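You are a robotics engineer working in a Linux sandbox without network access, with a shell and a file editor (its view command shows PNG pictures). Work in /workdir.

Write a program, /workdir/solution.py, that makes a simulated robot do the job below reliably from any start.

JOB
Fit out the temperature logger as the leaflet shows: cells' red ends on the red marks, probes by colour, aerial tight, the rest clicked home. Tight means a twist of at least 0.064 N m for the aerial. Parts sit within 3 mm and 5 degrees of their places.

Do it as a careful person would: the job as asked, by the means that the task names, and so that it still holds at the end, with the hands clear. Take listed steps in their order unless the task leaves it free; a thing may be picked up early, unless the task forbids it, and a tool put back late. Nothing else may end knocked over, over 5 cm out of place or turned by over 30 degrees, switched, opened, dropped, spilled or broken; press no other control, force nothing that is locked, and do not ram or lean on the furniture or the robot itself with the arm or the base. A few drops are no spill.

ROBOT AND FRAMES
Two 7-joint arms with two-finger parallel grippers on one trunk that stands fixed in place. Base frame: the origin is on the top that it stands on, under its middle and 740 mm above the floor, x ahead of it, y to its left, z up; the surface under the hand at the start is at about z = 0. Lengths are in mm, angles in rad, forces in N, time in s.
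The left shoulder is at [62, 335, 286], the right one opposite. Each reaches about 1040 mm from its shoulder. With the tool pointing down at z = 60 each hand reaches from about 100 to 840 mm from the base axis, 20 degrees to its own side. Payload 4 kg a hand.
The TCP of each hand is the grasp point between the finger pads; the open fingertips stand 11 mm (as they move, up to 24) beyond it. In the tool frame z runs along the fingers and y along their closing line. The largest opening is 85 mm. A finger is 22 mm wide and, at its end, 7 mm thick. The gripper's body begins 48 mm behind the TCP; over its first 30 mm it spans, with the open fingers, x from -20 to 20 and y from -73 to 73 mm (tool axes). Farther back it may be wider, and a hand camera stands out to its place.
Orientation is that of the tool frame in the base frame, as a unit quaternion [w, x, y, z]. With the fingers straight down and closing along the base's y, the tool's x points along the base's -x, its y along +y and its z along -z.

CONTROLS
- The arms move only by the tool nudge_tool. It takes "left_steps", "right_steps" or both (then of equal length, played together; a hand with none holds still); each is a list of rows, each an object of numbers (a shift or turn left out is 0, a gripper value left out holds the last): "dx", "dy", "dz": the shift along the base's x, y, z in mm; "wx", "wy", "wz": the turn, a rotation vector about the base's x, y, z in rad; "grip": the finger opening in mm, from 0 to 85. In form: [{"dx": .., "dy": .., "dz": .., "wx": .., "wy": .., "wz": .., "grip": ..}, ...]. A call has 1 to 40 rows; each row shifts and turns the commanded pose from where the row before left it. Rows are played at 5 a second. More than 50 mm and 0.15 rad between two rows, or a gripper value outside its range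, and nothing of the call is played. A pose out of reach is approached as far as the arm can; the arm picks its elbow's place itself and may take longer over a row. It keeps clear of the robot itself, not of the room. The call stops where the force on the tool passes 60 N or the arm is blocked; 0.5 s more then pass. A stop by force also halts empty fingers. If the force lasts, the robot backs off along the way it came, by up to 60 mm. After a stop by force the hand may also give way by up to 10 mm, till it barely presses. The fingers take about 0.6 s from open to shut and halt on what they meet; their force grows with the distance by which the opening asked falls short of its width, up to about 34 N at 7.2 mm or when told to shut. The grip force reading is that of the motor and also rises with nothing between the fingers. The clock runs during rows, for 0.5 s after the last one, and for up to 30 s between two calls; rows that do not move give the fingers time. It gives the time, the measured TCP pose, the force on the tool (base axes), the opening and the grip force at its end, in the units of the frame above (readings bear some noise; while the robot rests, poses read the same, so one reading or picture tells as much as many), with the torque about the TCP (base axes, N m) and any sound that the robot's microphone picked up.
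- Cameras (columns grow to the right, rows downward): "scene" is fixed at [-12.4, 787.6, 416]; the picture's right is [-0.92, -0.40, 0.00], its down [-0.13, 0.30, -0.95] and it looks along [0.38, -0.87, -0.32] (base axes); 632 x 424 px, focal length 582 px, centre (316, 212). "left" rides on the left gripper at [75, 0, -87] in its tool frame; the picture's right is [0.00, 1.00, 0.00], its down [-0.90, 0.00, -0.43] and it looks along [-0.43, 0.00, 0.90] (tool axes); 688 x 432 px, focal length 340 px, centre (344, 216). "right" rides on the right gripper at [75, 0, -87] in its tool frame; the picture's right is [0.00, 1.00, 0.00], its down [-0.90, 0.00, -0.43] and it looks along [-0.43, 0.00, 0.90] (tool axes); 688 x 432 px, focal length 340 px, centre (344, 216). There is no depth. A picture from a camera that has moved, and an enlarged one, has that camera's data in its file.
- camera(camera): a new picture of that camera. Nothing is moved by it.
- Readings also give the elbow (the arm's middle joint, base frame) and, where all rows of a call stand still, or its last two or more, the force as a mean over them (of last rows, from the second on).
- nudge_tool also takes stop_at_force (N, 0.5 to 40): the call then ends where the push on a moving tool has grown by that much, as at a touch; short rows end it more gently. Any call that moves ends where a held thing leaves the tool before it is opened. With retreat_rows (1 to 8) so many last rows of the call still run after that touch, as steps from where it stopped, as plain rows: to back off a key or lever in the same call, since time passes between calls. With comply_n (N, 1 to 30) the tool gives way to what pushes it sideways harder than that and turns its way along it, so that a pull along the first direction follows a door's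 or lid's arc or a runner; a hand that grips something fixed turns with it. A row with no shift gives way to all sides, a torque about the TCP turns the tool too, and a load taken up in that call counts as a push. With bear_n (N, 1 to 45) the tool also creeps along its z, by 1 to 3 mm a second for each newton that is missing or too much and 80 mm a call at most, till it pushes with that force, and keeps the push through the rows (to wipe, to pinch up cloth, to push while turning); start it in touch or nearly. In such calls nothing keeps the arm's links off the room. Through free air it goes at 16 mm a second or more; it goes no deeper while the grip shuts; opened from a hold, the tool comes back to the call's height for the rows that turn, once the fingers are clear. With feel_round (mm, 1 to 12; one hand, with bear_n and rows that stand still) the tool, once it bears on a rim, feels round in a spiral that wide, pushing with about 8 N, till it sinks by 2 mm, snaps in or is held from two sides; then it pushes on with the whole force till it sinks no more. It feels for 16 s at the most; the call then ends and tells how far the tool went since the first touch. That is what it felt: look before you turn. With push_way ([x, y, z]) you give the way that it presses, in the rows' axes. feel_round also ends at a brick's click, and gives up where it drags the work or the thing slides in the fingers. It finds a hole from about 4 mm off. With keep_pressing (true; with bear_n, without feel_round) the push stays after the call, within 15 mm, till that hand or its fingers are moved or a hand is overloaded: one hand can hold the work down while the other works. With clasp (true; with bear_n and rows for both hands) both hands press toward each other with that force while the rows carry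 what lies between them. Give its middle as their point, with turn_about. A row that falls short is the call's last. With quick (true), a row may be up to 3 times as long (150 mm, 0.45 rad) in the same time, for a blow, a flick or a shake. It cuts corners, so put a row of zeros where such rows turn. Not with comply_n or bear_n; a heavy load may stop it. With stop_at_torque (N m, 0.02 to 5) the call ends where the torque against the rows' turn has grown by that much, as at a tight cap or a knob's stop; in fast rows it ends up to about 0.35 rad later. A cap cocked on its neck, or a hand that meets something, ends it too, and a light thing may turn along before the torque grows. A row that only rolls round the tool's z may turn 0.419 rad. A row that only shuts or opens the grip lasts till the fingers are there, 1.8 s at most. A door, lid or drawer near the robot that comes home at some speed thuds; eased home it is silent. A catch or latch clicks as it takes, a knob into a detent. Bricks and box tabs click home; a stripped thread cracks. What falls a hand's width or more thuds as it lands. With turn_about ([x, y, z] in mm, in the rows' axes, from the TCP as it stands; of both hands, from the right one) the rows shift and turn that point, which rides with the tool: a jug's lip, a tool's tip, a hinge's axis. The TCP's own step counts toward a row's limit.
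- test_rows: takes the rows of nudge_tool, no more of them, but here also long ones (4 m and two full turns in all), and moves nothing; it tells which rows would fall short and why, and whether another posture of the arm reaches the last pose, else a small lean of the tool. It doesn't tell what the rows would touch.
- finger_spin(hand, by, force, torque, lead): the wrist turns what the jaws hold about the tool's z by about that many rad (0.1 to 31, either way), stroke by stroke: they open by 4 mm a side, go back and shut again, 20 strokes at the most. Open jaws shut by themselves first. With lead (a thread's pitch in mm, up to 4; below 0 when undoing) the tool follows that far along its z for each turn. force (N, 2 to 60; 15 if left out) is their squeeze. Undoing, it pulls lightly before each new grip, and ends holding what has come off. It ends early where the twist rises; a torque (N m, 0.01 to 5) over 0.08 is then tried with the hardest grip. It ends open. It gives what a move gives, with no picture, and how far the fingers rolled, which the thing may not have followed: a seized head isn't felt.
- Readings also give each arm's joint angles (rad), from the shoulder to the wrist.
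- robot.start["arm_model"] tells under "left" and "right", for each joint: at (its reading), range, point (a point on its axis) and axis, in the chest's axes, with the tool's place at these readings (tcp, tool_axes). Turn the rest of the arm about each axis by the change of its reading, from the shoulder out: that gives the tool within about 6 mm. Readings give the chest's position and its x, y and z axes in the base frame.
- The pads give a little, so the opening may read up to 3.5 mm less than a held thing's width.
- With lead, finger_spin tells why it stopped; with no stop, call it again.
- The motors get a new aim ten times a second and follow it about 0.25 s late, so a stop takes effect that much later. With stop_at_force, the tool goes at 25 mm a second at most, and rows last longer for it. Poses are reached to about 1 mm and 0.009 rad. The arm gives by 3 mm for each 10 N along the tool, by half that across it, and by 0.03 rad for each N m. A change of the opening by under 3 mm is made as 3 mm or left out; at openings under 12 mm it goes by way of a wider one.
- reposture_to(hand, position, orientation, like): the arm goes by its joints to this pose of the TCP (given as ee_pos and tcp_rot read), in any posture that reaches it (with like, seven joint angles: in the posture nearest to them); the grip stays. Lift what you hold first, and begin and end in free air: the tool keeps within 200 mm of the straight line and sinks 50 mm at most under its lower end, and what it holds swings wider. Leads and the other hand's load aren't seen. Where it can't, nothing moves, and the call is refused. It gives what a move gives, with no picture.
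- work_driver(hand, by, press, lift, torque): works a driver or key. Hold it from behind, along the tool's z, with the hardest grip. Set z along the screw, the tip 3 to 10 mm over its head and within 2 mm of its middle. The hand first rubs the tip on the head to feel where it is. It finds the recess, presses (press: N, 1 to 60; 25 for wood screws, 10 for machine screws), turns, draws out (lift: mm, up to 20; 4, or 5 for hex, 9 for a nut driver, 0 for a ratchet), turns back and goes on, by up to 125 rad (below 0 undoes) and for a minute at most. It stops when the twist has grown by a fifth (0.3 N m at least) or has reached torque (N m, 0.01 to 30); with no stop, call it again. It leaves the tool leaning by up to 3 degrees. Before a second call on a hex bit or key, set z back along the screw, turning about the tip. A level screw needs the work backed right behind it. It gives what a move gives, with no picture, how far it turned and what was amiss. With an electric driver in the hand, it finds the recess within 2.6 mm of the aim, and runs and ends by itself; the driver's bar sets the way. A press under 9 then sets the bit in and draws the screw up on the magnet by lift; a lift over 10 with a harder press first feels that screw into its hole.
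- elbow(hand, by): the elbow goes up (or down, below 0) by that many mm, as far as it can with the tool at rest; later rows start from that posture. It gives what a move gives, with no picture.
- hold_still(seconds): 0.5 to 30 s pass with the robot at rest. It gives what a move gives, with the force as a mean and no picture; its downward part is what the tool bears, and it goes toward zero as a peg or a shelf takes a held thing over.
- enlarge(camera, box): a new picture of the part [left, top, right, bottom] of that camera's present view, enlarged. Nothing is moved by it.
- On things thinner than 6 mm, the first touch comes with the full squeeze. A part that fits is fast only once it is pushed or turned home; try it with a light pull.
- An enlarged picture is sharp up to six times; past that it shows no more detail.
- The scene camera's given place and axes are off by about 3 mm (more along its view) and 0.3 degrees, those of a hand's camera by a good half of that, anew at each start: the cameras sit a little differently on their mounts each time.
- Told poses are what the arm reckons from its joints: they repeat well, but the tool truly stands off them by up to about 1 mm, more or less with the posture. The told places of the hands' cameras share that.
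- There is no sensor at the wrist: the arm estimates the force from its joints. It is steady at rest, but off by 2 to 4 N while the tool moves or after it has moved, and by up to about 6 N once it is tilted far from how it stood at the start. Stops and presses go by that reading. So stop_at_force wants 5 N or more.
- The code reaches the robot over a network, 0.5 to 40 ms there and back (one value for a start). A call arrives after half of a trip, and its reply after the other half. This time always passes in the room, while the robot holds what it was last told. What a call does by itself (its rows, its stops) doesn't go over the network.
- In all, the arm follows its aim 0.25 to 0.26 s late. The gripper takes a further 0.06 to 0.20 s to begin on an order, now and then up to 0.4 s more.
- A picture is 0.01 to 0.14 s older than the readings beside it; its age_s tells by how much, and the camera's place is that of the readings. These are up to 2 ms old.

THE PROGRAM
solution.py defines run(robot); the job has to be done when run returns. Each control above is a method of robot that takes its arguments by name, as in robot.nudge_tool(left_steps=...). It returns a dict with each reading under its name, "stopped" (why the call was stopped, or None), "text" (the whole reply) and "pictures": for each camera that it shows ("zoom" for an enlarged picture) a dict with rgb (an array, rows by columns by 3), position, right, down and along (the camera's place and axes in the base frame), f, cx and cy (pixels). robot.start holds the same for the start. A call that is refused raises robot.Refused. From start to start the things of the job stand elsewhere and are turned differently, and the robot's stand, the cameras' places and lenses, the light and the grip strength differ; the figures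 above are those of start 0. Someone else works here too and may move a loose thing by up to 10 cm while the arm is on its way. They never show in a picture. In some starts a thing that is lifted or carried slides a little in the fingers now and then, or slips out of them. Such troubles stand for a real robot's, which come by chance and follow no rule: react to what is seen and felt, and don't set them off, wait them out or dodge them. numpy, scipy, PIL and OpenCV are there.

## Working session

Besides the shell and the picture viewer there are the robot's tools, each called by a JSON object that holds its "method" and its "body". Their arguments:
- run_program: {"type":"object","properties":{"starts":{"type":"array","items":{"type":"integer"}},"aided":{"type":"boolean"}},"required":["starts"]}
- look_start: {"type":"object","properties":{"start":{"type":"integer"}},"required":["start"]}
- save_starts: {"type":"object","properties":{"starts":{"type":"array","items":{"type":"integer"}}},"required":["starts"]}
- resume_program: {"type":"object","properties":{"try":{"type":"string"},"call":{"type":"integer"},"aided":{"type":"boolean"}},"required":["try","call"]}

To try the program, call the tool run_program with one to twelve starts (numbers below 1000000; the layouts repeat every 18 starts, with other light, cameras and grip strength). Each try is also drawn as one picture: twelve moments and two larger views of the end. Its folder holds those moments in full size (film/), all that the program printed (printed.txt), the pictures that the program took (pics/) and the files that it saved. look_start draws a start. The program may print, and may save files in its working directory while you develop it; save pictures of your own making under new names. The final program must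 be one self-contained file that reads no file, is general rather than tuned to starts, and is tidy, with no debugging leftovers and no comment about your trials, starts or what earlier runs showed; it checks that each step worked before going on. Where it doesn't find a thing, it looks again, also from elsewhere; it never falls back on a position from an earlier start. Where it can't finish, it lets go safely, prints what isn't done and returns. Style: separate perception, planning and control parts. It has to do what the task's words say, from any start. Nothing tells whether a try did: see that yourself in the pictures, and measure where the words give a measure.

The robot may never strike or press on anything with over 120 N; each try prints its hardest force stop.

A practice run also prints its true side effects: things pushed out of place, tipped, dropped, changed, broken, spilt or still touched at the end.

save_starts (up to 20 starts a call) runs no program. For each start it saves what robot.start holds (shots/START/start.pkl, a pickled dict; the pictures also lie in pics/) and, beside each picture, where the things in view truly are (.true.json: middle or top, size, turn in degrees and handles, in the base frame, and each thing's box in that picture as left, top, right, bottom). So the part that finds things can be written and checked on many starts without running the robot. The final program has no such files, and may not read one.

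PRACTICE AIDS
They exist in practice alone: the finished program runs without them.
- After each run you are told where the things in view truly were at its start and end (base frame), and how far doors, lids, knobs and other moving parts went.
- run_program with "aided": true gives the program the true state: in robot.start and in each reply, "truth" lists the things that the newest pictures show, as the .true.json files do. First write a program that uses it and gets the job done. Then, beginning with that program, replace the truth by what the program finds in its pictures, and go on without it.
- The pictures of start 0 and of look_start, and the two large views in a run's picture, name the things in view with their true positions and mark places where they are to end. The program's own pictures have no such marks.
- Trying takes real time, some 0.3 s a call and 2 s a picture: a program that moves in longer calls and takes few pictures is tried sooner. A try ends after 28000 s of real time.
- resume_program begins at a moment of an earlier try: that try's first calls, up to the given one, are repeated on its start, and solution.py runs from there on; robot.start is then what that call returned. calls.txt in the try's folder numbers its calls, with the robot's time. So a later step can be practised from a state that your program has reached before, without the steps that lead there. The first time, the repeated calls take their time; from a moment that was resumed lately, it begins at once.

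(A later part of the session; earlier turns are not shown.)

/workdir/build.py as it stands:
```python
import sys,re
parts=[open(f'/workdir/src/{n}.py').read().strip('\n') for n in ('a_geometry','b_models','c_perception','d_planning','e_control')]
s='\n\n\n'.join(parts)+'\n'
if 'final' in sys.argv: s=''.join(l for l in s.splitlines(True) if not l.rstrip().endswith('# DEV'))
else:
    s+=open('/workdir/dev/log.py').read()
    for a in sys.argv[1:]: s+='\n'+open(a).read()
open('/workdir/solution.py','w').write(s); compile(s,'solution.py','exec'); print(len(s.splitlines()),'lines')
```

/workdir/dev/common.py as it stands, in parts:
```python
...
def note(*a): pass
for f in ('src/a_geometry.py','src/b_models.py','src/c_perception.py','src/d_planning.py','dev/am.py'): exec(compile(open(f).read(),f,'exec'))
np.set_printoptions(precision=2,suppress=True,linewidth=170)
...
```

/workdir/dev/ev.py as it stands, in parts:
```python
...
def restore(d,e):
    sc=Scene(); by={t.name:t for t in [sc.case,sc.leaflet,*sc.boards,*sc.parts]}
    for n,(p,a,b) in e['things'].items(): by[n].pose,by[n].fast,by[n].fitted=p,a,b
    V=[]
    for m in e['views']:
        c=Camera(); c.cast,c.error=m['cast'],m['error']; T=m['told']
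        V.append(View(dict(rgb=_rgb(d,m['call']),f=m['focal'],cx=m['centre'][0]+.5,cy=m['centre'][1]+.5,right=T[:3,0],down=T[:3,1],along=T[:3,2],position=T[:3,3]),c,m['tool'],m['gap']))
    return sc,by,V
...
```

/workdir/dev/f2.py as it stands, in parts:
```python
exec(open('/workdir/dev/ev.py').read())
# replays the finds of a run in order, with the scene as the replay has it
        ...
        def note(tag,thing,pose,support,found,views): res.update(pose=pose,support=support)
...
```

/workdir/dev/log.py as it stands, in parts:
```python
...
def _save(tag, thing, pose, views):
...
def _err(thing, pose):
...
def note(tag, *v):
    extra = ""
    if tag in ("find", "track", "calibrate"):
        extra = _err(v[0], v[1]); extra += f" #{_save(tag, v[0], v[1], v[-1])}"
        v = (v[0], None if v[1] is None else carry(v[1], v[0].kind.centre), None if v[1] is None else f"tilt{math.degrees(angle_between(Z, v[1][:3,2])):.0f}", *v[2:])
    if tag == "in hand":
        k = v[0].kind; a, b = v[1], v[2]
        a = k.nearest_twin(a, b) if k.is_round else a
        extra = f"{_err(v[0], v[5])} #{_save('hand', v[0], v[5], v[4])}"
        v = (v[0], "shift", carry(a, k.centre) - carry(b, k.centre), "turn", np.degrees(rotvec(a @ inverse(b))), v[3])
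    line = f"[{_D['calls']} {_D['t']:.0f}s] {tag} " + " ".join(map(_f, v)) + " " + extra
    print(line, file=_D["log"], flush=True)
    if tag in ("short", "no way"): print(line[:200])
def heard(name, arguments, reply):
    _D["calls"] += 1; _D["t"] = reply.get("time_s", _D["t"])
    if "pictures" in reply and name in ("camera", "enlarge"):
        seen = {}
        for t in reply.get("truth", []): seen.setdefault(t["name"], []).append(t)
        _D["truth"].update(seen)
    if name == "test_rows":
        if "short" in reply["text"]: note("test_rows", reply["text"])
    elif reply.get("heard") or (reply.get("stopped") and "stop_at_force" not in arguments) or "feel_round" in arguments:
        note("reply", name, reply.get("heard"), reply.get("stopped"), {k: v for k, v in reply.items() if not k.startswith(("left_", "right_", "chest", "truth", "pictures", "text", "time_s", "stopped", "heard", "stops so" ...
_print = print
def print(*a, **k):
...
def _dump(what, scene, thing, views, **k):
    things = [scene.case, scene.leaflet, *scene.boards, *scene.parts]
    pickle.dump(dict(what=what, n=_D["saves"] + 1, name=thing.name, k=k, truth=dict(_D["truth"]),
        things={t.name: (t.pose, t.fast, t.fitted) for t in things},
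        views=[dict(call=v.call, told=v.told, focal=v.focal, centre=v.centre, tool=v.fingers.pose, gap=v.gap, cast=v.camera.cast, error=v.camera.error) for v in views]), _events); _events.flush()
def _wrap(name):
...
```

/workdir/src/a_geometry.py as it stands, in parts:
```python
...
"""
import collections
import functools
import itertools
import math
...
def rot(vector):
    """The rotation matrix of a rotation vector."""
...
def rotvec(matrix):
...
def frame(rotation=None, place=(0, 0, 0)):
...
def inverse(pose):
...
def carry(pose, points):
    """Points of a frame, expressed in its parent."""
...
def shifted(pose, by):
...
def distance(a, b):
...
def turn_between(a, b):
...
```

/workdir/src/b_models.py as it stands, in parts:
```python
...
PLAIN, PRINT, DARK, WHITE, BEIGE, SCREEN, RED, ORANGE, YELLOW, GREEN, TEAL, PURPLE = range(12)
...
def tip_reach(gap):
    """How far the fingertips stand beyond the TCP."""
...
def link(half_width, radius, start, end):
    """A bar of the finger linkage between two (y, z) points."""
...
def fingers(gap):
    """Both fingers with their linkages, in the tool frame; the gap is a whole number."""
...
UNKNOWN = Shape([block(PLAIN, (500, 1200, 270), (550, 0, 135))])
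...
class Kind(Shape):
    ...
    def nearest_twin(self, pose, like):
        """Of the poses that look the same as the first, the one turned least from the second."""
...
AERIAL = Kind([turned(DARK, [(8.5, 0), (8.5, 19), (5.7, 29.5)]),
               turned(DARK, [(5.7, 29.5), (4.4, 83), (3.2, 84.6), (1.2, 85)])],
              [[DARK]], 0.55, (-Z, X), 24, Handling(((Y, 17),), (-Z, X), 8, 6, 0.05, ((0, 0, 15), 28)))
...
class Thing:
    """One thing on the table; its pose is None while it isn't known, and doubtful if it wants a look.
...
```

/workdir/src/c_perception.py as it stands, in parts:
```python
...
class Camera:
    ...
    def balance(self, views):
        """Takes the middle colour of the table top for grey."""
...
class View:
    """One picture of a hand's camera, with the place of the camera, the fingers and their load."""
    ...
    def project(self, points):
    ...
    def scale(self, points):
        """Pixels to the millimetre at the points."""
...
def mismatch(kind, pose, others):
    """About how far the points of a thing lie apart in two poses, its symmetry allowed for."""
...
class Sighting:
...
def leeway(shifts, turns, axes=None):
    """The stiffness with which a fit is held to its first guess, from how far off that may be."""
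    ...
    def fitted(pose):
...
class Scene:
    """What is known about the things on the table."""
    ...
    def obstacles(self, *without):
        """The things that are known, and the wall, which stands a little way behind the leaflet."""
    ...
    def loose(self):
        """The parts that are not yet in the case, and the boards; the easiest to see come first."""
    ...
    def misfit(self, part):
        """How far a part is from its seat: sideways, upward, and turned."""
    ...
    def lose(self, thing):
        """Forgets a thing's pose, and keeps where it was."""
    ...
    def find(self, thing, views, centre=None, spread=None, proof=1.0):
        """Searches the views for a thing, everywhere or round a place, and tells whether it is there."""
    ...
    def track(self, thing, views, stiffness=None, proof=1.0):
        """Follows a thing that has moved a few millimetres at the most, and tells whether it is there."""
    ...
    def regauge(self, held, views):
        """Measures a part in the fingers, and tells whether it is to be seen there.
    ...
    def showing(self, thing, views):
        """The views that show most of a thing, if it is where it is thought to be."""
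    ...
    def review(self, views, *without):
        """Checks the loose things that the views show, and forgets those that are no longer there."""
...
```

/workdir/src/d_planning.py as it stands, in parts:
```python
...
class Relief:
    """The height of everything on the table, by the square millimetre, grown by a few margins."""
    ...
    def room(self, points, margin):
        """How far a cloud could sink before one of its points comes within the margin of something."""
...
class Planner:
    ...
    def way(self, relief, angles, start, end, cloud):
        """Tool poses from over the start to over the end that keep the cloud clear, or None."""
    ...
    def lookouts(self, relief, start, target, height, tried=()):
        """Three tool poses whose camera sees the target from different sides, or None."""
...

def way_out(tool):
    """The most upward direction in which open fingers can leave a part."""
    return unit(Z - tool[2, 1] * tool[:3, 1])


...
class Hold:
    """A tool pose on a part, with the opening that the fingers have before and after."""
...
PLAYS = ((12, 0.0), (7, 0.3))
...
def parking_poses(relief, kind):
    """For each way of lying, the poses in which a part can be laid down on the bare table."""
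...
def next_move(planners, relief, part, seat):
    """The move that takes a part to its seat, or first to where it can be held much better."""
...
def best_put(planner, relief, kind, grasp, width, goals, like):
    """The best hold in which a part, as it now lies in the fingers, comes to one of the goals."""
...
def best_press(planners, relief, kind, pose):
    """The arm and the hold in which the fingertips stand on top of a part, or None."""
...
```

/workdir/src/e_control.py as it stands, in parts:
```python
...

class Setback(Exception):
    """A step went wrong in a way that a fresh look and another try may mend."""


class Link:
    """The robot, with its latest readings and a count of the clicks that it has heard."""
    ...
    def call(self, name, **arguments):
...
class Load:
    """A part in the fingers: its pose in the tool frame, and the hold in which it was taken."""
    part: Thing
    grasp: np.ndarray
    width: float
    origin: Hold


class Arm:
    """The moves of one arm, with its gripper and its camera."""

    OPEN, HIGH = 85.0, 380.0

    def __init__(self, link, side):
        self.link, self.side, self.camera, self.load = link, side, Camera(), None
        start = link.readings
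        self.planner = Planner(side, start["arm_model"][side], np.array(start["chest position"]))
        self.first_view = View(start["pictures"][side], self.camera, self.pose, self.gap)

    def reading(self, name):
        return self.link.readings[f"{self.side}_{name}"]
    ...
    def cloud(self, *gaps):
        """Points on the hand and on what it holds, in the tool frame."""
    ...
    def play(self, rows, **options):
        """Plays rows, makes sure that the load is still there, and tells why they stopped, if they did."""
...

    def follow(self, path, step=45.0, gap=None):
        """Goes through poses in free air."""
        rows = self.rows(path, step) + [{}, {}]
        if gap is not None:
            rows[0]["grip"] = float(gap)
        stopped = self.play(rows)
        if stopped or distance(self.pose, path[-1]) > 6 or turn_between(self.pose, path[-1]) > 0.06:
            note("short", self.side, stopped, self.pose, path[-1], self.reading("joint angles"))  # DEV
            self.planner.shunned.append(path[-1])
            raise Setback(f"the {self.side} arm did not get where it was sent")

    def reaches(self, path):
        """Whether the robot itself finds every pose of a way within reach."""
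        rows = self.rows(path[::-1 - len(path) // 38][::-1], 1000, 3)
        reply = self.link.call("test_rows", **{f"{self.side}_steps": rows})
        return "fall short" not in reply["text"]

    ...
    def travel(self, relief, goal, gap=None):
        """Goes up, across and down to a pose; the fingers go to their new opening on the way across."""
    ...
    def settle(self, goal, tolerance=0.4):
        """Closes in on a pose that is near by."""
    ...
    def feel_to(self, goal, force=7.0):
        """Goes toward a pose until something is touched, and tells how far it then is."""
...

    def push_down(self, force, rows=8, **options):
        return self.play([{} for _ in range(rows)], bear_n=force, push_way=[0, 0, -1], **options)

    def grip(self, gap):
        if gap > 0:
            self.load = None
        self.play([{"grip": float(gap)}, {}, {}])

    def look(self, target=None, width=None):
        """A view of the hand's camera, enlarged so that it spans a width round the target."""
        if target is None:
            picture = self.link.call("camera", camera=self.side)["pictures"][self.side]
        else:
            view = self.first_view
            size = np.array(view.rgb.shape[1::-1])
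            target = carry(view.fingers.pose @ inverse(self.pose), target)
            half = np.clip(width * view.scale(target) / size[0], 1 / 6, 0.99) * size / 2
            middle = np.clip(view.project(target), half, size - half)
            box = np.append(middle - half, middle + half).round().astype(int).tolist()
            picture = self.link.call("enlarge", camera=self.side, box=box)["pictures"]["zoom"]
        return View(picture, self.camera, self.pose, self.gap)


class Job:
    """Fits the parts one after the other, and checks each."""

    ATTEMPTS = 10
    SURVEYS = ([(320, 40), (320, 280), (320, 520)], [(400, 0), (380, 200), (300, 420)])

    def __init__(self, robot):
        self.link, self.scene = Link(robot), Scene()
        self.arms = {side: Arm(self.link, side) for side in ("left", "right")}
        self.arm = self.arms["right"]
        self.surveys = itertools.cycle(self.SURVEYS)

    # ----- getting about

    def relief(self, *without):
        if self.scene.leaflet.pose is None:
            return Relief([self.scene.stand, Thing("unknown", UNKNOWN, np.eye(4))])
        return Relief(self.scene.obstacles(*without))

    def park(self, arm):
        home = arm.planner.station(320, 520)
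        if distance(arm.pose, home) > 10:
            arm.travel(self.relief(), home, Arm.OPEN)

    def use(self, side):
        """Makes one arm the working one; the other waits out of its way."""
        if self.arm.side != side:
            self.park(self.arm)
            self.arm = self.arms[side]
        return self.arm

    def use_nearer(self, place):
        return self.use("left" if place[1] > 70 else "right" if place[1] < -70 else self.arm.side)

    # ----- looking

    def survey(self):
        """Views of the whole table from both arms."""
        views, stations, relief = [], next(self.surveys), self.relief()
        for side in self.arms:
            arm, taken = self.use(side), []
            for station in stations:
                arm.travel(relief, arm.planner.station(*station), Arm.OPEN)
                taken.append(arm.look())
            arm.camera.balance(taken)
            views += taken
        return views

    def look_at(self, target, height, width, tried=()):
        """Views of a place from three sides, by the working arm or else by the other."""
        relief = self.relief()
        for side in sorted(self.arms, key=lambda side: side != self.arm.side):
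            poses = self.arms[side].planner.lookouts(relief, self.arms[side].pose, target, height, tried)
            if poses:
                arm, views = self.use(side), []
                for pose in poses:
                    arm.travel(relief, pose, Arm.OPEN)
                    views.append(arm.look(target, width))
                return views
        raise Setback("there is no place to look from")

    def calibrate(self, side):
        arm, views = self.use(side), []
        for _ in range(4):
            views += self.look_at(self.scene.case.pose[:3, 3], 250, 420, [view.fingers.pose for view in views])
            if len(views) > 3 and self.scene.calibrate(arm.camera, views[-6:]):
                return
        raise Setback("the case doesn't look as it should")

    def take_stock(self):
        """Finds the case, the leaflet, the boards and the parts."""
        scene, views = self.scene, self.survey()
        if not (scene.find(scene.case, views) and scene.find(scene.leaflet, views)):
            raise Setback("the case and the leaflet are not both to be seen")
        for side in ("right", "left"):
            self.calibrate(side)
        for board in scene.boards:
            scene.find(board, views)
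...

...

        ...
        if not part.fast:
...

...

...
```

```bash
cd /workdir && python - <<'EOF'
s=open('src/e_control.py').read()
s=s.replace('''    """A part in the fingers: its pose in the tool frame, and the hold in which it was taken."""
    part: Thing
    grasp: np.ndarray
    width: float
    origin: Hold
''','''    """A part in the fingers: its pose in the tool frame, its width there, and the pose it came from."""
    part: Thing
    grasp: np.ndarray
    width: float
    origin: np.ndarray
''')
i=s.index("    def follow(self"); j=s.index("    def reaches(self")
s=s[:i]+'''    def follow(self, path, step=45.0, gap=None):
        """Goes through poses in free air; empty fingers may take a new opening."""
        rows, goal = self.rows(path, step) + [{}, {}], path[-1]
        if gap is not None and not self.load:
            rows[0]["grip"] = float(gap)
        stopped = self.play(rows)
        if not stopped and 4 < distance(self.pose, goal) < 20:
            stopped = self.play(self.rows([goal], 10) + [{}, {}])
        if stopped or distance(self.pose, goal) > 6 or turn_between(self.pose, goal) > 0.06:
            note("short", self.side, stopped, self.pose, goal, self.reading("joint angles"))  # DEV
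            self.planner.shunned.append(goal)
            raise Setback(f"the {self.side} arm did not get where it was sent")

'''+s[j:]
i=s.index("    def push_down(self"); j=s.index("class Job:")
s=s[:i]+'''    def push_down(self, force, rows=8, **options):
        """Bears down with a force, and takes the push off again."""
        self.play([{} for _ in range(rows)], bear_n=force, push_way=[0, 0, -1], **options)
        note("bore", self.pose, self.reading("contact_force"))  # DEV
        self.play([{"dz": self.GIVE * max(0.0, self.reading("contact_force")[2] - 2)}, {}, {}])

    def grip(self, gap):
        if gap > 0:
            self.load = None
        self.play([{"grip": float(gap)}, {}, {}])

    def held(self):
        return self.load and Thing(self.load.part.name, self.load.part.kind, self.pose @ self.load.grasp)

    def look(self, target=None, width=None):
        """A view of the hand's camera, enlarged so that it spans a width round the target."""
        if target is None:
            picture = self.link.call("camera", camera=self.side)["pictures"][self.side]
        else:
            view = self.first_view
            size = np.array(view.rgb.shape[1::-1])
            target = carry(view.tool @ inverse(self.pose), target)
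            half = np.clip(width * view.scale(target) / size[0], 1 / 6, 0.99) * size / 2
            middle = np.clip(view.project(target), half, size - half)
            box = np.append(middle - half, middle + half).round().astype(int).tolist()
            picture = self.link.call("enlarge", camera=self.side, box=box)["pictures"]["zoom"]
        return View(picture, self.camera, self.pose, self.gap, self.held())


'''+s[j:]
s=s.replace("    OPEN, HIGH = 85.0, 380.0\n","    OPEN, HIGH, GIVE = 85.0, 380.0, 0.3\n")
s=s[:s.index("class Job:")]+'''class Job:
    """Fits the parts one after the other, and checks each."""

    ATTEMPTS = 12
    SURVEYS = ([(320, 40), (320, 280), (320, 520)], [(400, 0), (380, 200), (300, 420)])

    def __init__(self, robot):
        self.link, self.scene = Link(robot), Scene()
        self.arms = {side: Arm(self.link, side) for side in ("right", "left")}
        self.planners = [arm.planner for arm in self.arms.values()]
        self.arm = self.arms["left"]
        self.surveys = itertools.cycle(self.SURVEYS)
        self.presses = collections.Counter()
        self.missed_at = {}

    # ----- getting about

    def relief(self, *without):
        if self.scene.leaflet.pose is None:
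            return Relief([self.scene.stand, Thing("unknown", UNKNOWN, np.eye(4))])
        return Relief(self.scene.obstacles(*without))

    def park(self):
        """Takes the working arm out of the way."""
        home = self.arm.planner.station(320, 520)
        if distance(self.arm.pose, home) > 10:
            self.arm.travel(self.relief(), home, Arm.OPEN)
        return True

    def use(self, side):
        """Makes one arm the working one."""
        if self.arm.side != side:
            self.park()
            self.arm = self.arms[side]
        return self.arm

    def use_nearer(self, place):
        return self.use("left" if place[1] > 70 else "right" if place[1] < -70 else self.arm.side)

    # ----- looking

    def survey(self):
        """Views of the whole table from both arms."""
        views, stations, relief = [], next(self.surveys), self.relief()
        for side in self.arms:
            arm, taken = self.use(side), []
            for station in stations:
                arm.travel(relief, arm.planner.station(*station), Arm.OPEN)
                taken.append(arm.look())
            arm.camera.balance(taken)
            views += taken
        return views

    def look_at(self, target, height, width, tried=()):
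        """Views of a place from three sides, by the working arm or else by the other."""
        relief = self.relief()
        for side in sorted(self.arms, key=lambda side: side != self.arm.side):
            poses = self.arms[side].planner.lookouts(relief, self.arms[side].pose, target, height, tried)
            if poses:
                arm, views = self.use(side), []
                for pose in poses:
                    arm.travel(relief, pose, Arm.OPEN)
                    views.append(arm.look(target, width))
                return views
        raise Setback("there is no place to look from")

    def calibrate(self, side):
        arm, views = self.use(side), []
        for _ in range(4):
            views += self.look_at(self.scene.case.pose[:3, 3], 250, 420, [view.tool for view in views])
            if len(views) > 3 and self.scene.calibrate(arm.camera, views[-6:]):
                return
        raise Setback("the case doesn't look as it should")

    def take_stock(self):
        """Finds the case, the leaflet, the boards and the parts."""
        scene, views = self.scene, self.survey()
        if not (scene.find(scene.case, views) and scene.find(scene.leaflet, views)):
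            raise Setback("the case and the leaflet are not both to be seen")
        for side in ("left", "right"):
            self.calibrate(side)
        for thing in scene.loose():
            if DARK not in thing.kind.keys[0]:
                scene.find(thing, views)
        for board in scene.boards:
            if board.pose is not None:
                self.look_round(board.middle)
        return True

    def look_round(self, place, tried=()):
        """Checks all that is round a place, and searches there for things that are missing."""
        self.use_nearer(place)
        views = self.look_at(place * (1, 1, 0), 340, 620, tried)
        self.scene.review(views)
        for thing in self.scene.loose():
            if thing.pose is None:
                self.scene.find(thing, views, place, 190, 0.8)
        return views

    def look_closely(self, thing, tried):
        """Measures a thing and checks what lies near it; tells whether the thing is there."""
        scene, radius = self.scene, thing.kind.radius
        on_case = distance(thing.pose, scene.case.pose) < 130
        if not on_case:
            self.use_nearer(thing.middle)
        views = self.look_at(thing.middle, 160 + 1.4 * radius, 3.2 * radius + 90, tried)
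        tried.append(views[0].tool)
        if on_case and not scene.track(scene.case, views):
            self.find_case()
            views = self.look_at(thing.middle, 160 + 1.4 * radius, 3.2 * radius + 90, tried)
        if thing.fast and scene.track(thing, views) or scene.find(thing, views, thing.middle, 60):
            scene.review(views, thing)
            thing.doubtful = False
            return True
        scene.phantoms.append(Thing("phantom", thing.kind, thing.pose))
        scene.lose(thing)
        return False

    def examine(self, thing):
        """Makes sure of a thing's pose; if it isn't where it was, looks round there, then everywhere."""
        scene, tried = self.scene, []
        if thing.pose is not None and self.look_closely(thing, tried):
            return
        scene.phantoms.clear()
        place, sides = thing.last_place, []
        for wide in (False, False, True, True):
            if wide:
                views = self.survey()
                scene.review(views)
                scene.find(thing, views, proof=0.6)
            elif place is not None:
                sides.append(self.look_round(place, sides)[0].tool)
            if thing.pose is not None and self.look_closely(thing, tried):
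                scene.phantoms.clear()
                return
        raise Setback(f"the {thing.name} is not to be seen")

    def find_case(self):
        """Makes sure of the case's pose, wherever it has gone."""
        scene, tried = self.scene, []
        for _ in range(2):
            views = self.look_at(scene.case.pose[:3, 3], 330, 620, tried)
            tried.append(views[0].tool)
            if scene.track(scene.case, views) or scene.find(scene.case, views):
                return views
        if not scene.find(scene.case, self.survey()):
            raise Setback("the case is not to be seen")
        return self.look_at(scene.case.pose[:3, 3], 330, 620)

    # ----- handling

    def check_part(self, part):
        """A last look at a part from just over it. One that is twice measured alike counts as there."""
        view = self.arm.look(part.middle, 3 * part.kind.radius + 40)
        if not self.scene.track(part, [view], leeway((3, 3, 0.1), (0.002, 0.002, 0.02)), 0.8):
            before, self.missed_at[part] = self.missed_at.get(part), part.pose
            if before is None or mismatch(part.kind, before, part.pose) > 5:
                raise Setback(f"the {part.name} is no longer where it was")

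    def pick(self, part, move):
        arm, kind, relief = self.use(move.side), part.kind, self.relief()
        planned, tool = part.pose, move.pick.tool
        grasp = inverse(tool) @ planned
        tips = carry(tool, Z * tip_reach(move.width))
        height = max(30, carry(planned, kind.corners)[:, 2].max() + 14 - tips[2])
        hover = shifted(tool, tool[:3, 2] * height / tool[2, 2])
        hover = shifted(hover, Z * max(0, 10 - relief.room(carry(hover, arm.cloud(move.pick.gap)), 6)))
        arm.travel(relief, hover, move.pick.gap)
        self.check_part(part)
        tool = kind.nearest_twin(part.pose, planned) @ inverse(grasp)
        above = shifted(tool, way_out(tool) * height)
        if distance(arm.pose, above) > 8:
            arm.travel(relief, above)
        arm.settle(above, 0.6)
        if arm.feel_to(shifted(tool, way_out(tool) * 2)) > 3:
            arm.follow([above], 10)
            raise Setback(f"something is in the way of the fingers at the {part.name}")
        arm.feel_to(tool)
        note("pick at", part, inverse(tool) @ arm.pose, arm.reading("contact_force"))  # DEV
        arm.grip(0)
        note("gripped", arm.gap, move.width)  # DEV
        if not move.width - 4 < arm.gap < move.width + 2.5:
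            arm.grip(move.pick.gap)
            arm.follow([above], 10)
            raise Setback(f"the fingers did not close on the {part.name} as they should")
        arm.load = Load(part, squared(inverse(arm.pose) @ tool, grasp, kind), move.width, tool @ grasp)
        self.scene.lose(part)
        self.presses[part] = 0
        arm.follow([shifted(arm.pose, Z * 22)], 6)

    def put_down(self, hold):
        arm, load, over = self.arm, self.arm.load, shifted(hold.tool, Z * 20)
        arm.travel(self.relief(), over)
        arm.settle(over, 0.8)
        arm.feel_to(shifted(hold.tool, -Z), 5)
        self.scene.place(load.part, arm.pose @ load.grasp)
        arm.grip(hold.gap)

    def put_for(self, goals, like):
        load = self.arm.load
        return best_put(self.arm.planner, self.relief(), load.part.kind, load.grasp, load.width, goals, like)

    def let_go(self):
        """Puts what a hand still holds back where it came from, or else on the bare table."""
        for arm in self.arms.values():
            if arm.load:
                load = self.use(arm.side).load
                back = Hold(load.origin @ inverse(load.grasp), load.width + PLAYS[-1][0], 0)
                spots = itertools.chain(*parking_poses(self.relief(), load.part.kind))
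                self.put_down(self.put_for([load.origin], back.tool) or self.put_for(spots, arm.pose) or back)

    def aim(self):
        """Measures the part in the fingers and the case under it; tells whether the case is there."""
        arm, scene, load = self.arm, self.scene, self.arm.load
        held = arm.held()
        views = [arm.look(), arm.look((held.middle + scene.seat(load.part)[:3, 3]) / 2, 3 * held.kind.radius + 30)]
        scene.regauge(held, views[1:])
        load.grasp = inverse(arm.pose) @ held.pose
        for view in views:
            view.hand[1:] = [held]
        return scene.track(scene.case, views, leeway((5, 5, 0.3), (0.001, 0.001, 0.05)), 0.8)

    def deliver(self, put):
        """Takes the load to its seat; if it has slid, or the case has moved, or it misses, aims anew."""
        arm, load = self.arm, self.arm.load
        part, kind = load.part, load.part.kind
        for _ in range(4):
            hover = shifted(put.tool, Z * (kind.handling.depth + 16))
            arm.travel(self.relief(), hover)
            aimed = self.aim()
            if not aimed:
                self.find_case()
                self.use(arm.side)
            seat = self.scene.seat(part)
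            tool = kind.nearest_twin(seat, put.tool @ load.grasp) @ inverse(load.grasp)
            note("aim", inverse(put.tool) @ tool)  # DEV
            if distance(tool, put.tool) > 3.5 or turn_between(tool, put.tool) > 0.05:
                put = self.put_for([seat], tool)
                if put is None:
                    break
                aimed = aimed and distance(put.tool, tool) < 2 and distance(hover, tool) < kind.handling.depth + 28
            if aimed and self.insert(tool):
                part.pose = seat
                return arm.grip(put.gap)
        raise Setback(f"the {part.name} could not be brought into its seat")

    def insert(self, tool):
        """Lowers the load and pushes or screws it home; tells whether it may be let go there."""
        arm, part = self.arm, self.arm.load.part
        handling, clicks = part.kind.handling, self.link.clicks
        arm.settle(shifted(tool, Z * (handling.depth + 8)), 1.0)
        arm.settle(shifted(tool, Z * (handling.depth + 2.5)), 0.3)
        arm.feel_to(tool, 5)
        note("touch", arm.pose[:3, 3] - tool[:3, 3], arm.reading("contact_force"))  # DEV
        if part.kind is AERIAL:
            part.pose = self.scene.seat(part)
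            part.fast = self.screw_down()
            return True
        arm.push_down(handling.force)
        note("pushed", arm.pose[:3, 3] - tool[:3, 3], arm.reading("contact_force"), self.link.clicks - clicks)  # DEV
        if self.link.clicks == clicks and arm.pose[2, 3] - tool[2, 3] > 3:
            arm.push_down(handling.force, 3, feel_round=3)
            note("felt", arm.pose[:3, 3] - tool[:3, 3], arm.reading("contact_force"), self.link.clicks - clicks)  # DEV
        part.fast = self.link.clicks > clicks
        if part.fast or arm.pose[2, 3] - tool[2, 3] < 0.6 * handling.depth:
            return True
        arm.follow([shifted(arm.pose, Z * 20)], 5)
        return False

    def screw_down(self):
        """Turns the aerial between the fingers until it is tight, and tells whether it is."""
        arm = self.arm
        arm.load = None
        for _ in range(6):
            reply = self.link.call("finger_spin", hand=arm.side, by=31, force=15, torque=0.08, lead=1.0)
            note("spin", reply["stopped"], reply.get("fingers rolled"), arm.pose[2, 3], arm.reading("wrist_torque"))  # DEV
            if reply["stopped"]:
                break
        return "twist" in str(reply["stopped"])

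    def drive_home(self, part):
        """Presses a part that stands in its seat home with the fingertips, or screws it down."""
        self.presses[part] += 1
        standing = shifted(self.scene.seat(part), Z * self.scene.misfit(part)[1])
        choice = best_press(self.planners, self.relief(part), part.kind, standing)
        if choice is None:
            raise Setback(f"there is no room for the fingers over the {part.name}")
        arm, hold = self.use(choice[0]), choice[1]
        over = shifted(hold.tool, Z * (15 if hold.gap == 0 else part.kind.corners[:, 2].max()))
        arm.travel(self.relief(), over, hold.gap)
        arm.settle(over)
        if part.kind is AERIAL:
            arm.feel_to(hold.tool)
            part.fast = self.screw_down()
        else:
            arm.feel_to(shifted(hold.tool, -Z * 4), 5)
            arm.push_down(PRESS_FORCE)
            note("pressed", part, arm.pose[:3, 3] - hold.tool[:3, 3])  # DEV
            part.fast = True
        arm.follow([over], 10)

    # ----- the job

    def fit_step(self, part):
        """Looks at a part and does the next thing that it needs; tells whether it is fitted."""
        scene = self.scene
        for other in scene.loose():
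            if other.doubtful and other is not part:
                with contextlib.suppress(Setback):
                    self.examine(other)
                other.doubtful = False
        self.examine(part)
        sideways, upward, turn = scene.misfit(part)
        note("misfit", part.name, sideways, upward, turn, part.fast)  # DEV
        if part.fast and sideways < 3 and upward < 2.5 and turn < 0.08:
            part.fitted, part.pose = True, scene.seat(part)
        elif sideways < 3.5 and turn < 0.2 and upward < part.kind.handling.depth and self.presses[part] < 2:
            self.drive_home(part)
        else:
            move = next_move(self.planners, self.relief(part), part, scene.seat(part))
            if move is None:
                raise Setback(f"there is no room to take hold of the {part.name}")
            note("move", part.name, move)  # DEV
            self.pick(part, move)
            if np.allclose(move.goal, scene.seat(part)):
                self.deliver(move.put)
            else:
                self.put_down(move.put)
        return part.fitted

    def inspect(self):
        """Looks the logger over; a part that doesn't show in its seat counts as not fitted."""
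        scene, views = self.scene, self.find_case()
        for part in scene.parts:
            shown = scene.showing(part, views)
            if shown and not scene.track(part, shown, leeway((1, 1, 1), (0.01, 0.01, 0.01)), 0.8):
                part.fitted = False
        return True

    def persist(self, step):
        """Repeats a step until it is done, and tells whether it is."""
        for _ in range(self.ATTEMPTS):
            try:
                self.let_go()
                if step():
                    return True
            except Setback as setback:
                print(f"Setback: {setback}.")
        return False

    def fit_all(self):
        """Fits the parts that are not yet fitted, in their order; stops at one that can't be."""
        return all(part.fitted or self.persist(functools.partial(self.fit_step, part)) for part in self.scene.parts)

    def run(self):
        if self.persist(self.take_stock) and self.fit_all() and self.persist(self.inspect):
            self.fit_all()
        self.persist(self.park)
        missing = [part.name for part in self.scene.parts if not part.fitted]
        print(f"Not fitted: {', '.join(missing)}." if missing else "All parts are fitted.")


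def run(robot):
    Job(robot).run()
'''
s=s.replace("class Setback(Exception):","PRESS_FORCE = 33\n\n\nclass Setback(Exception):")
open('src/e_control.py','w').write(s)
s=open('src/d_planning.py').read()
s=s.replace('''def way_out(tool):''','''def squared(error, grasp, kind):
    """Where a part lies in jaws that closed on it a little off: they centre it and set it square."""
    centre = carry(error @ grasp, kind.centre) * (1, 0, 1)
    rotation = rot(Y * rotvec(error)[1]) @ grasp[:3, :3]
    return frame(rotation, centre - rotation @ kind.centre)


def way_out(tool):''')
open('src/d_planning.py','w').write(s)
s=open('src/a_geometry.py').read()
s=s.replace("import collections\n","import collections\nimport contextlib\n")
open('src/a_geometry.py','w').write(s)
s=open('dev/log.py').read()
s=s.replace("tool=v.fingers.pose","tool=v.tool, held=[(t.name, t.pose) for t in v.hand[1:]]")
i=s.index('    if tag == "in hand":'); j=s.index('    line = f"[')
s=s[:i]+'''    if tag == "in hand":
        held, tool, firm, slid, took, views = v; k = held.kind; was = inverse(tool) @ held.pose
        def d(sg):
            a = inverse(tool) @ sg.pose
            return f"{carry(a, k.centre) - carry(was, k.centre)} ry{np.degrees(rotvec(a @ inverse(was)))[1]:.1f} {sg.support:.2f} {_err(held, sg.pose)}"
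        best = slid if took else firm
        extra = f"#{_save('hand', held, best.pose, views)}"
        v = (held, "firm", d(firm), "slid", d(slid), "SLID" if took else "")
'''+s[j:]
s=s.replace("things={t.name","held=(thing.pose if what == 'regauge' else None), things={t.name")
s=s.replace('''{k: v for k, v in reply.items() if not k.startswith(("left_", "right_", "chest",''','''{k: v for k, v in reply.items() if not k.startswith(("left_", "right_", "left j", "right j", "chest",''')
open('dev/log.py','w').write(s)
s=open('dev/ev.py').read()
s=s.replace("c,m['tool'],m['gap']))","c,m['tool'],m['gap'],*[Thing(n,by[n].kind,p) for n,p in m.get('held',[])]))")
open('dev/ev.py','w').write(s)
EOF
python build.py; ONLY='display' dev/par.sh dev/f2.py
```

```text
2098 lines
36 display/3 0.33 2s; **display/6 0.20 [-143.  509.   11.]#19 3s
37 display/3 0.46 2s
38 **display/3 0.29 [10. -1. -5.]#18 1s
39 display/3 0.56 2s
40 display/3 0.49 2s
41 display/3 0.40 2s
42 display/3 0.59 2s
43 display/6 0.48 3s
44 display/3 0.50 2s
45 display/3 0.47 2s
46 display/3 0.53 2s
47 display/3 0.51 2s
48 display/3 0.46 2s
49 display/3 0.48 2s
50 display/3 0.48 2s
51 display/3 0.69 2s
52 display/3 0.40 2s
53 display/3 0.40 2s; display/6 0.34 3s
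```

{"method": "run_program", "body": {"starts": [70,54,59,55], "aided": true}}

```text
start 70: the program ran to its end; ended at 872 s after 576 calls; force stops 0; side effects: none; picture: runs/016_start70/film.png
truly, at the start (base frame, mm): logger case middle [284.0, 68.0, 29.0], turned -78.0 degrees; lithium cell middle [298.0, 401.0, 23.0], turned -7.0 degrees; lithium cell middle [339.0, 291.0, 23.0], turned 83.0 degrees; battery cover middle [366.0, 409.0, 28.0], turned -92.0 degrees; display module middle [333.0, -109.0, 22.0], turned 94.0 degrees; memory stick middle [275.0, -210.0, 35.0], turned -95.0 degrees; aerial middle [327.0, -214.0, 53.0], turned -95.0 degrees; red probe middle [387.0, -150.0, 55.0], turned -95.0 degrees; yellow probe middle [380.0, -226.0, 55.0], turned -95.0 degrees; green probe middle [390.0, -113.0, 55.0], turned -95.0 degrees; purple probe middle [383.0, -188.0, 55.0], turned -95.0 degrees; logger leaflet middle [552.0, 41.0, 133.0], turned -85.0 degrees; probe board middle [327.0, -164.0, 13.0], turned -95.0 degrees; battery board middle [328.0, 362.0, 7.0], turned -97.0 degrees
truly, at the end (base frame, mm): logger case middle [284.0, 68.0, 29.0], turned -78.0 degrees; battery cover middle [236.0, 57.0, 52.0], turned -78.0 degrees; display module middle [269.0, 120.0, 40.0], turned -78.0 degrees; memory stick middle [287.0, 38.0, 48.0], turned -78.0 degrees; aerial middle [342.0, -6.0, 82.0], turned -90.0 degrees; red probe middle [307.0, 159.0, 65.0], turned -89.0 degrees; yellow probe middle [315.0, 121.0, 65.0], turned -117.0 degrees; green probe middle [323.0, 84.0, 65.0], turned -98.0 degrees; purple probe middle [331.0, 47.0, 65.0], turned -102.0 degrees; battery board middle [328.0, 362.0, 7.0],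 turned -97.0 degrees
All parts are fitted.

start 54: the program ran to its end; ended at 891 s after 587 calls; force stops 0; side effects: none; picture: runs/016_start54/film.png
truly, at the start (base frame, mm): logger case middle [352.0, 6.0, 29.0], turned -100.0 degrees; lithium cell middle [343.0, 308.0, 23.0], turned -3.0 degrees; lithium cell middle [263.0, 113.0, 13.0], turned 163.0 degrees; battery cover middle [440.0, 303.0, 28.0], turned -118.0 degrees; display module middle [260.0, -161.0, 12.0], turned 24.0 degrees; memory stick middle [369.0, -217.0, 16.0], turned 150.0 degrees; aerial middle [351.0, -304.0, 53.0], turned -96.0 degrees; red probe middle [411.0, -240.0, 55.0], turned -96.0 degrees; yellow probe middle [404.0, -316.0, 55.0], turned -96.0 degrees; green probe middle [415.0, -203.0, 55.0], turned -96.0 degrees; purple probe middle [407.0, -278.0, 55.0], turned -96.0 degrees; logger leaflet middle [587.0, -47.0, 133.0], turned -94.0 degrees; probe board middle [352.0, -254.0, 13.0], turned -96.0 degrees
truly, at the end (base frame, mm): logger case middle [352.0, 6.0, 29.0], turned -100.0 degrees; battery cover middle [304.0, 15.0, 52.0], turned -100.0 degrees; display module middle [359.0, 61.0, 40.0], turned -100.0 degrees; memory stick middle [344.0, -22.0, 48.0], turned -100.0 degrees; aerial middle [378.0, -84.0, 82.0], turned -120.0 degrees; red probe middle [408.0, 82.0, 65.0], turned 135.0 degrees; yellow probe middle [402.0, 44.0, 65.0], turned -93.0 degrees; green probe middle [395.0, 7.0, 65.0], turned -91.0 degrees; purple probe middle [388.0, -31.0, 65.0], turned -90.0 degrees
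All parts are fitted.

start 59: the program ran to its end; ended at 1118 s after 700 calls; force stops 0; side effects: none; picture: runs/016_start59/film.png
truly, at the start (base frame, mm): logger case middle [302.0, 64.0, 29.0], turned 96.0 degrees; lithium cell middle [269.0, 347.0, 23.0], turned 21.0 degrees; lithium cell middle [312.0, 244.0, 23.0], turned 159.0 degrees; battery cover middle [367.0, 317.0, 28.0], turned 94.0 degrees; display module middle [225.0, -187.0, 22.0], turned -84.0 degrees; memory stick middle [316.0, -219.0, 16.0], turned 57.0 degrees; aerial middle [303.0, -262.0, 53.0], turned -87.0 degrees; red probe middle [353.0, -190.0, 55.0], turned -87.0 degrees; yellow probe middle [358.0, -266.0, 55.0], turned -87.0 degrees; green probe middle [351.0, -152.0, 55.0], turned -87.0 degrees; purple probe middle [356.0, -228.0, 55.0], turned -87.0 degrees; logger leaflet middle [524.0, -25.0, 133.0], turned -87.0 degrees; probe board middle [297.0, -212.0, 13.0], turned -87.0 degrees
truly, at the end (base frame, mm): logger case middle [302.0, 64.0, 29.0], turned 96.0 degrees; battery cover middle [350.0, 69.0, 52.0], turned 96.0 degrees; display module middle [310.0, 10.0, 40.0], turned 96.0 degrees; memory stick middle [301.0, 94.0, 48.0], turned 96.0 degrees; aerial middle [251.0, 143.0, 82.0], turned -60.0 degrees; red probe middle [269.0, -24.0, 65.0], turned -25.0 degrees; yellow probe middle [265.0, 14.0, 65.0], turned -81.0 degrees; green probe middle [261.0, 51.0, 65.0], turned -82.0 degrees; purple probe middle [257.0, 89.0, 65.0], turned -88.0 degrees; battery board middle [314.0, 327.0, 7.0], turned -69.0 degrees
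[66 101s] no way right False [ 201.2 -305.9  253. ]r[ 90.  155.9   0. ] [-0.241, 0.346, -1.527, 1.988, 0.38, 1.164, 0.653] 
[68 111s] no way right False [ 201.2 -305.9  253. ]r[ 90.  155.9   0. ] [0.178, 0.087, -0.058, 1.534, 0.007, 1.524, -1.805] 
[70 124s] no way right False [ 201.2 -305.9  253. ]r[ 90.  155.9   0. ] [0.22, -0.419, 0.028, 1.929, 0.012, 1.63, 1.899] 
Setback: the right arm has no way to its goal.
[70 124s] no way right False [400.   0. 380.]r[ 127.3 -127.3   -0. ] [0.22, -0.419, 0.028, 1.929, 0.012, 1.63, 1.899] 
[145 240s] no way left False [387.6 451.4 253. ]r[155.9  90.    0. ] [-0.806, -0.435, -0.305, 2.328, -0.133, 1.232, -0.483] 
[340 472s] no way right True [ 366.7 -293.5  125.4]r[  0. 180.   0.] [-2.161, -0.192, -2.471, 2.409, -0.213, 0.593, 3.0] 
Setback: the red probe slipped out of the fingers.
All parts are fitted.

start 55: the program ran to its end; ended at 888 s after 522 calls; force stops 0; side effects: none; picture: runs/016_start55/film.png
truly, at the start (base frame, mm): logger case middle [172.0, 111.0, 29.0], turned 69.0 degrees; lithium cell middle [233.0, 525.0, 13.0], turned -180.0 degrees; lithium cell middle [316.0, 365.0, 23.0], turned 4.0 degrees; battery cover middle [337.0, 423.0, 27.0], turned 143.0 degrees; display module middle [235.0, -100.0, 22.0], turned -54.0 degrees; aerial middle [233.0, -191.0, 53.0], turned -90.0 degrees; red probe middle [287.0, -122.0, 55.0], turned -90.0 degrees; green probe middle [287.0, -84.0, 55.0], turned -90.0 degrees; purple probe middle [287.0, -160.0, 55.0], turned -90.0 degrees; logger leaflet middle [510.0, 15.0, 133.0], turned -92.0 degrees; battery board middle [278.0, 354.0, 7.0], turned -81.0 degrees; probe board middle [229.0, -141.0, 13.0], turned -90.0 degrees
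truly, at the end (base frame, mm): logger case middle [173.0, 111.0, 29.0], turned 69.0 degrees; battery cover middle [218.0, 94.0, 52.0], turned 69.0 degrees; display module middle [155.0, 58.0, 40.0], turned 69.0 degrees; memory stick middle [186.0, 138.0, 48.0], turned 68.0 degrees; aerial middle [164.0, 205.0, 82.0], turned -81.0 degrees; red probe middle [287.0, -122.0, 55.0], turned -90.0 degrees; yellow probe middle [287.0, -198.0, 55.0], turned -90.0 degrees; green probe middle [287.0, -84.0, 55.0], turned -90.0 degrees; purple probe middle [287.0, -160.0, 55.0], turned -90.0 degrees; battery board middle [278.0, 354.0, 7.0], turned -81.0 degrees
    0. ] [0.295, 0.082, 0.082, 1.538, -0.012, 1.522, -1.782] 
[498 826s] no way right False [ 66.4 205.4 216.6]r[155.9 -90.    0. ] [1.555, 0.564, -0.002, 0.855, 0.0, 1.723, -2.602] 
Setback: the right arm has no way to its goal.
[498 826s] no way right False [ 66.4 205.4 216.6]r[155.9 -90.    0. ] [1.555, 0.564, -0.002, 0.855, 0.0, 1.723, -2.602] 
[500 832s] no way right False [ 66.4 205.4 216.6]r[155.9 -90.    0. ] [0.311, 0.079, 0.096, 1.541, -0.01, 1.518, -1.785] 
[502 837s] no way right False [ 66.4 205.4 216.6]r[155.9 -90.    0. ] [1.553, 0.562, -0.009, 0.859, 0.003, 1.719, -2.608] 
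Setback: the right arm has no way to its goal.
[502 837s] no way right False [ 66.4 205.4 216.6]r[155.9 -90.    0. ] [1.553, 0.562, -0.009, 0.859, 0.003, 1.719, -2.608] 
[504 842s] no way right False [ 66.4 205.4 216.6]r[155.9 -90.    0. ] [0.323, 0.08, 0.103, 1.539, -0.005, 1.522, -1.789] 
[506 847s] no way right False [ 66.4 205.4 216.6]r[155.9 -90.    0. ] [1.555, 0.564, -0.007, 0.855, 0.005, 1.721, -2.606] 
Setback: the right arm has no way to its goal.
[506 847s] no way right False [ 66.4 205.4 216.6]r[155.9 -90.    0. ] [1.555, 0.564, -0.007, 0.855, 0.005, 1.721, -2.606] 
[508 853s] no way right False [ 66.4 205.4 216.6]r[155.9 -90.    0. ] [0.295, 0.084, 0.075, 1.539, -0.007, 1.522, -1.785] 
[510 858s] no way right False [ 66.4 205.4 216.6]r[155.9 -90.    0. ] [1.552, 0.562, -0.01, 0.855, 0.005, 1.723, -2.611] 
Setback: the right arm has no way to its goal.
[510 858s] no way right False [ 66.4 205.4 216.6]r[155.9 -90.    0. ] [1.552, 0.562, -0.01, 0.855, 0.005, 1.723, -2.611] 
[512 863s] no way right False [ 66.4 205.4 216.6]r[155.9 -90.    0. ] [0.3, 0.084, 0.084, 1.536, -0.009, 1.524, -1.785] 
[514 869s] no way right False [ 66.4 205.4 216.6]r[155.9 -90.    0. ] [1.552, 0.562, -0.009, 0.859, 0.005, 1.719, -2.611] 
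Setback: the right arm has no way to its goal.
[514 869s] no way right False [ 66.4 205.4 216.6]r[155.9 -90.    0. ] [1.552, 0.562, -0.009, 0.859, 0.005, 1.719, -2.611] 
[516 874s] no way right False [ 66.4 205.4 216.6]r[155.9 -90.    0. ] [0.298, 0.082, 0.079, 1.538, -0.007, 1.522, -1.787] 
[518 879s] no way right False [ 66.4 205.4 216.6]r[155.9 -90.    0. ] [1.541, 0.562, -0.031, 0.857, 0.017, 1.719, -2.615] 
Setback: the right arm has no way to its goal.
[518 879s] no way right False [ 320. -520.  380.]r[ 127.3 -127.3   -0. ] [1.541, 0.562, -0.031, 0.857, 0.017, 1.719, -2.615] 
Not fitted: aerial, purple probe, green probe, yellow probe, red probe.
```

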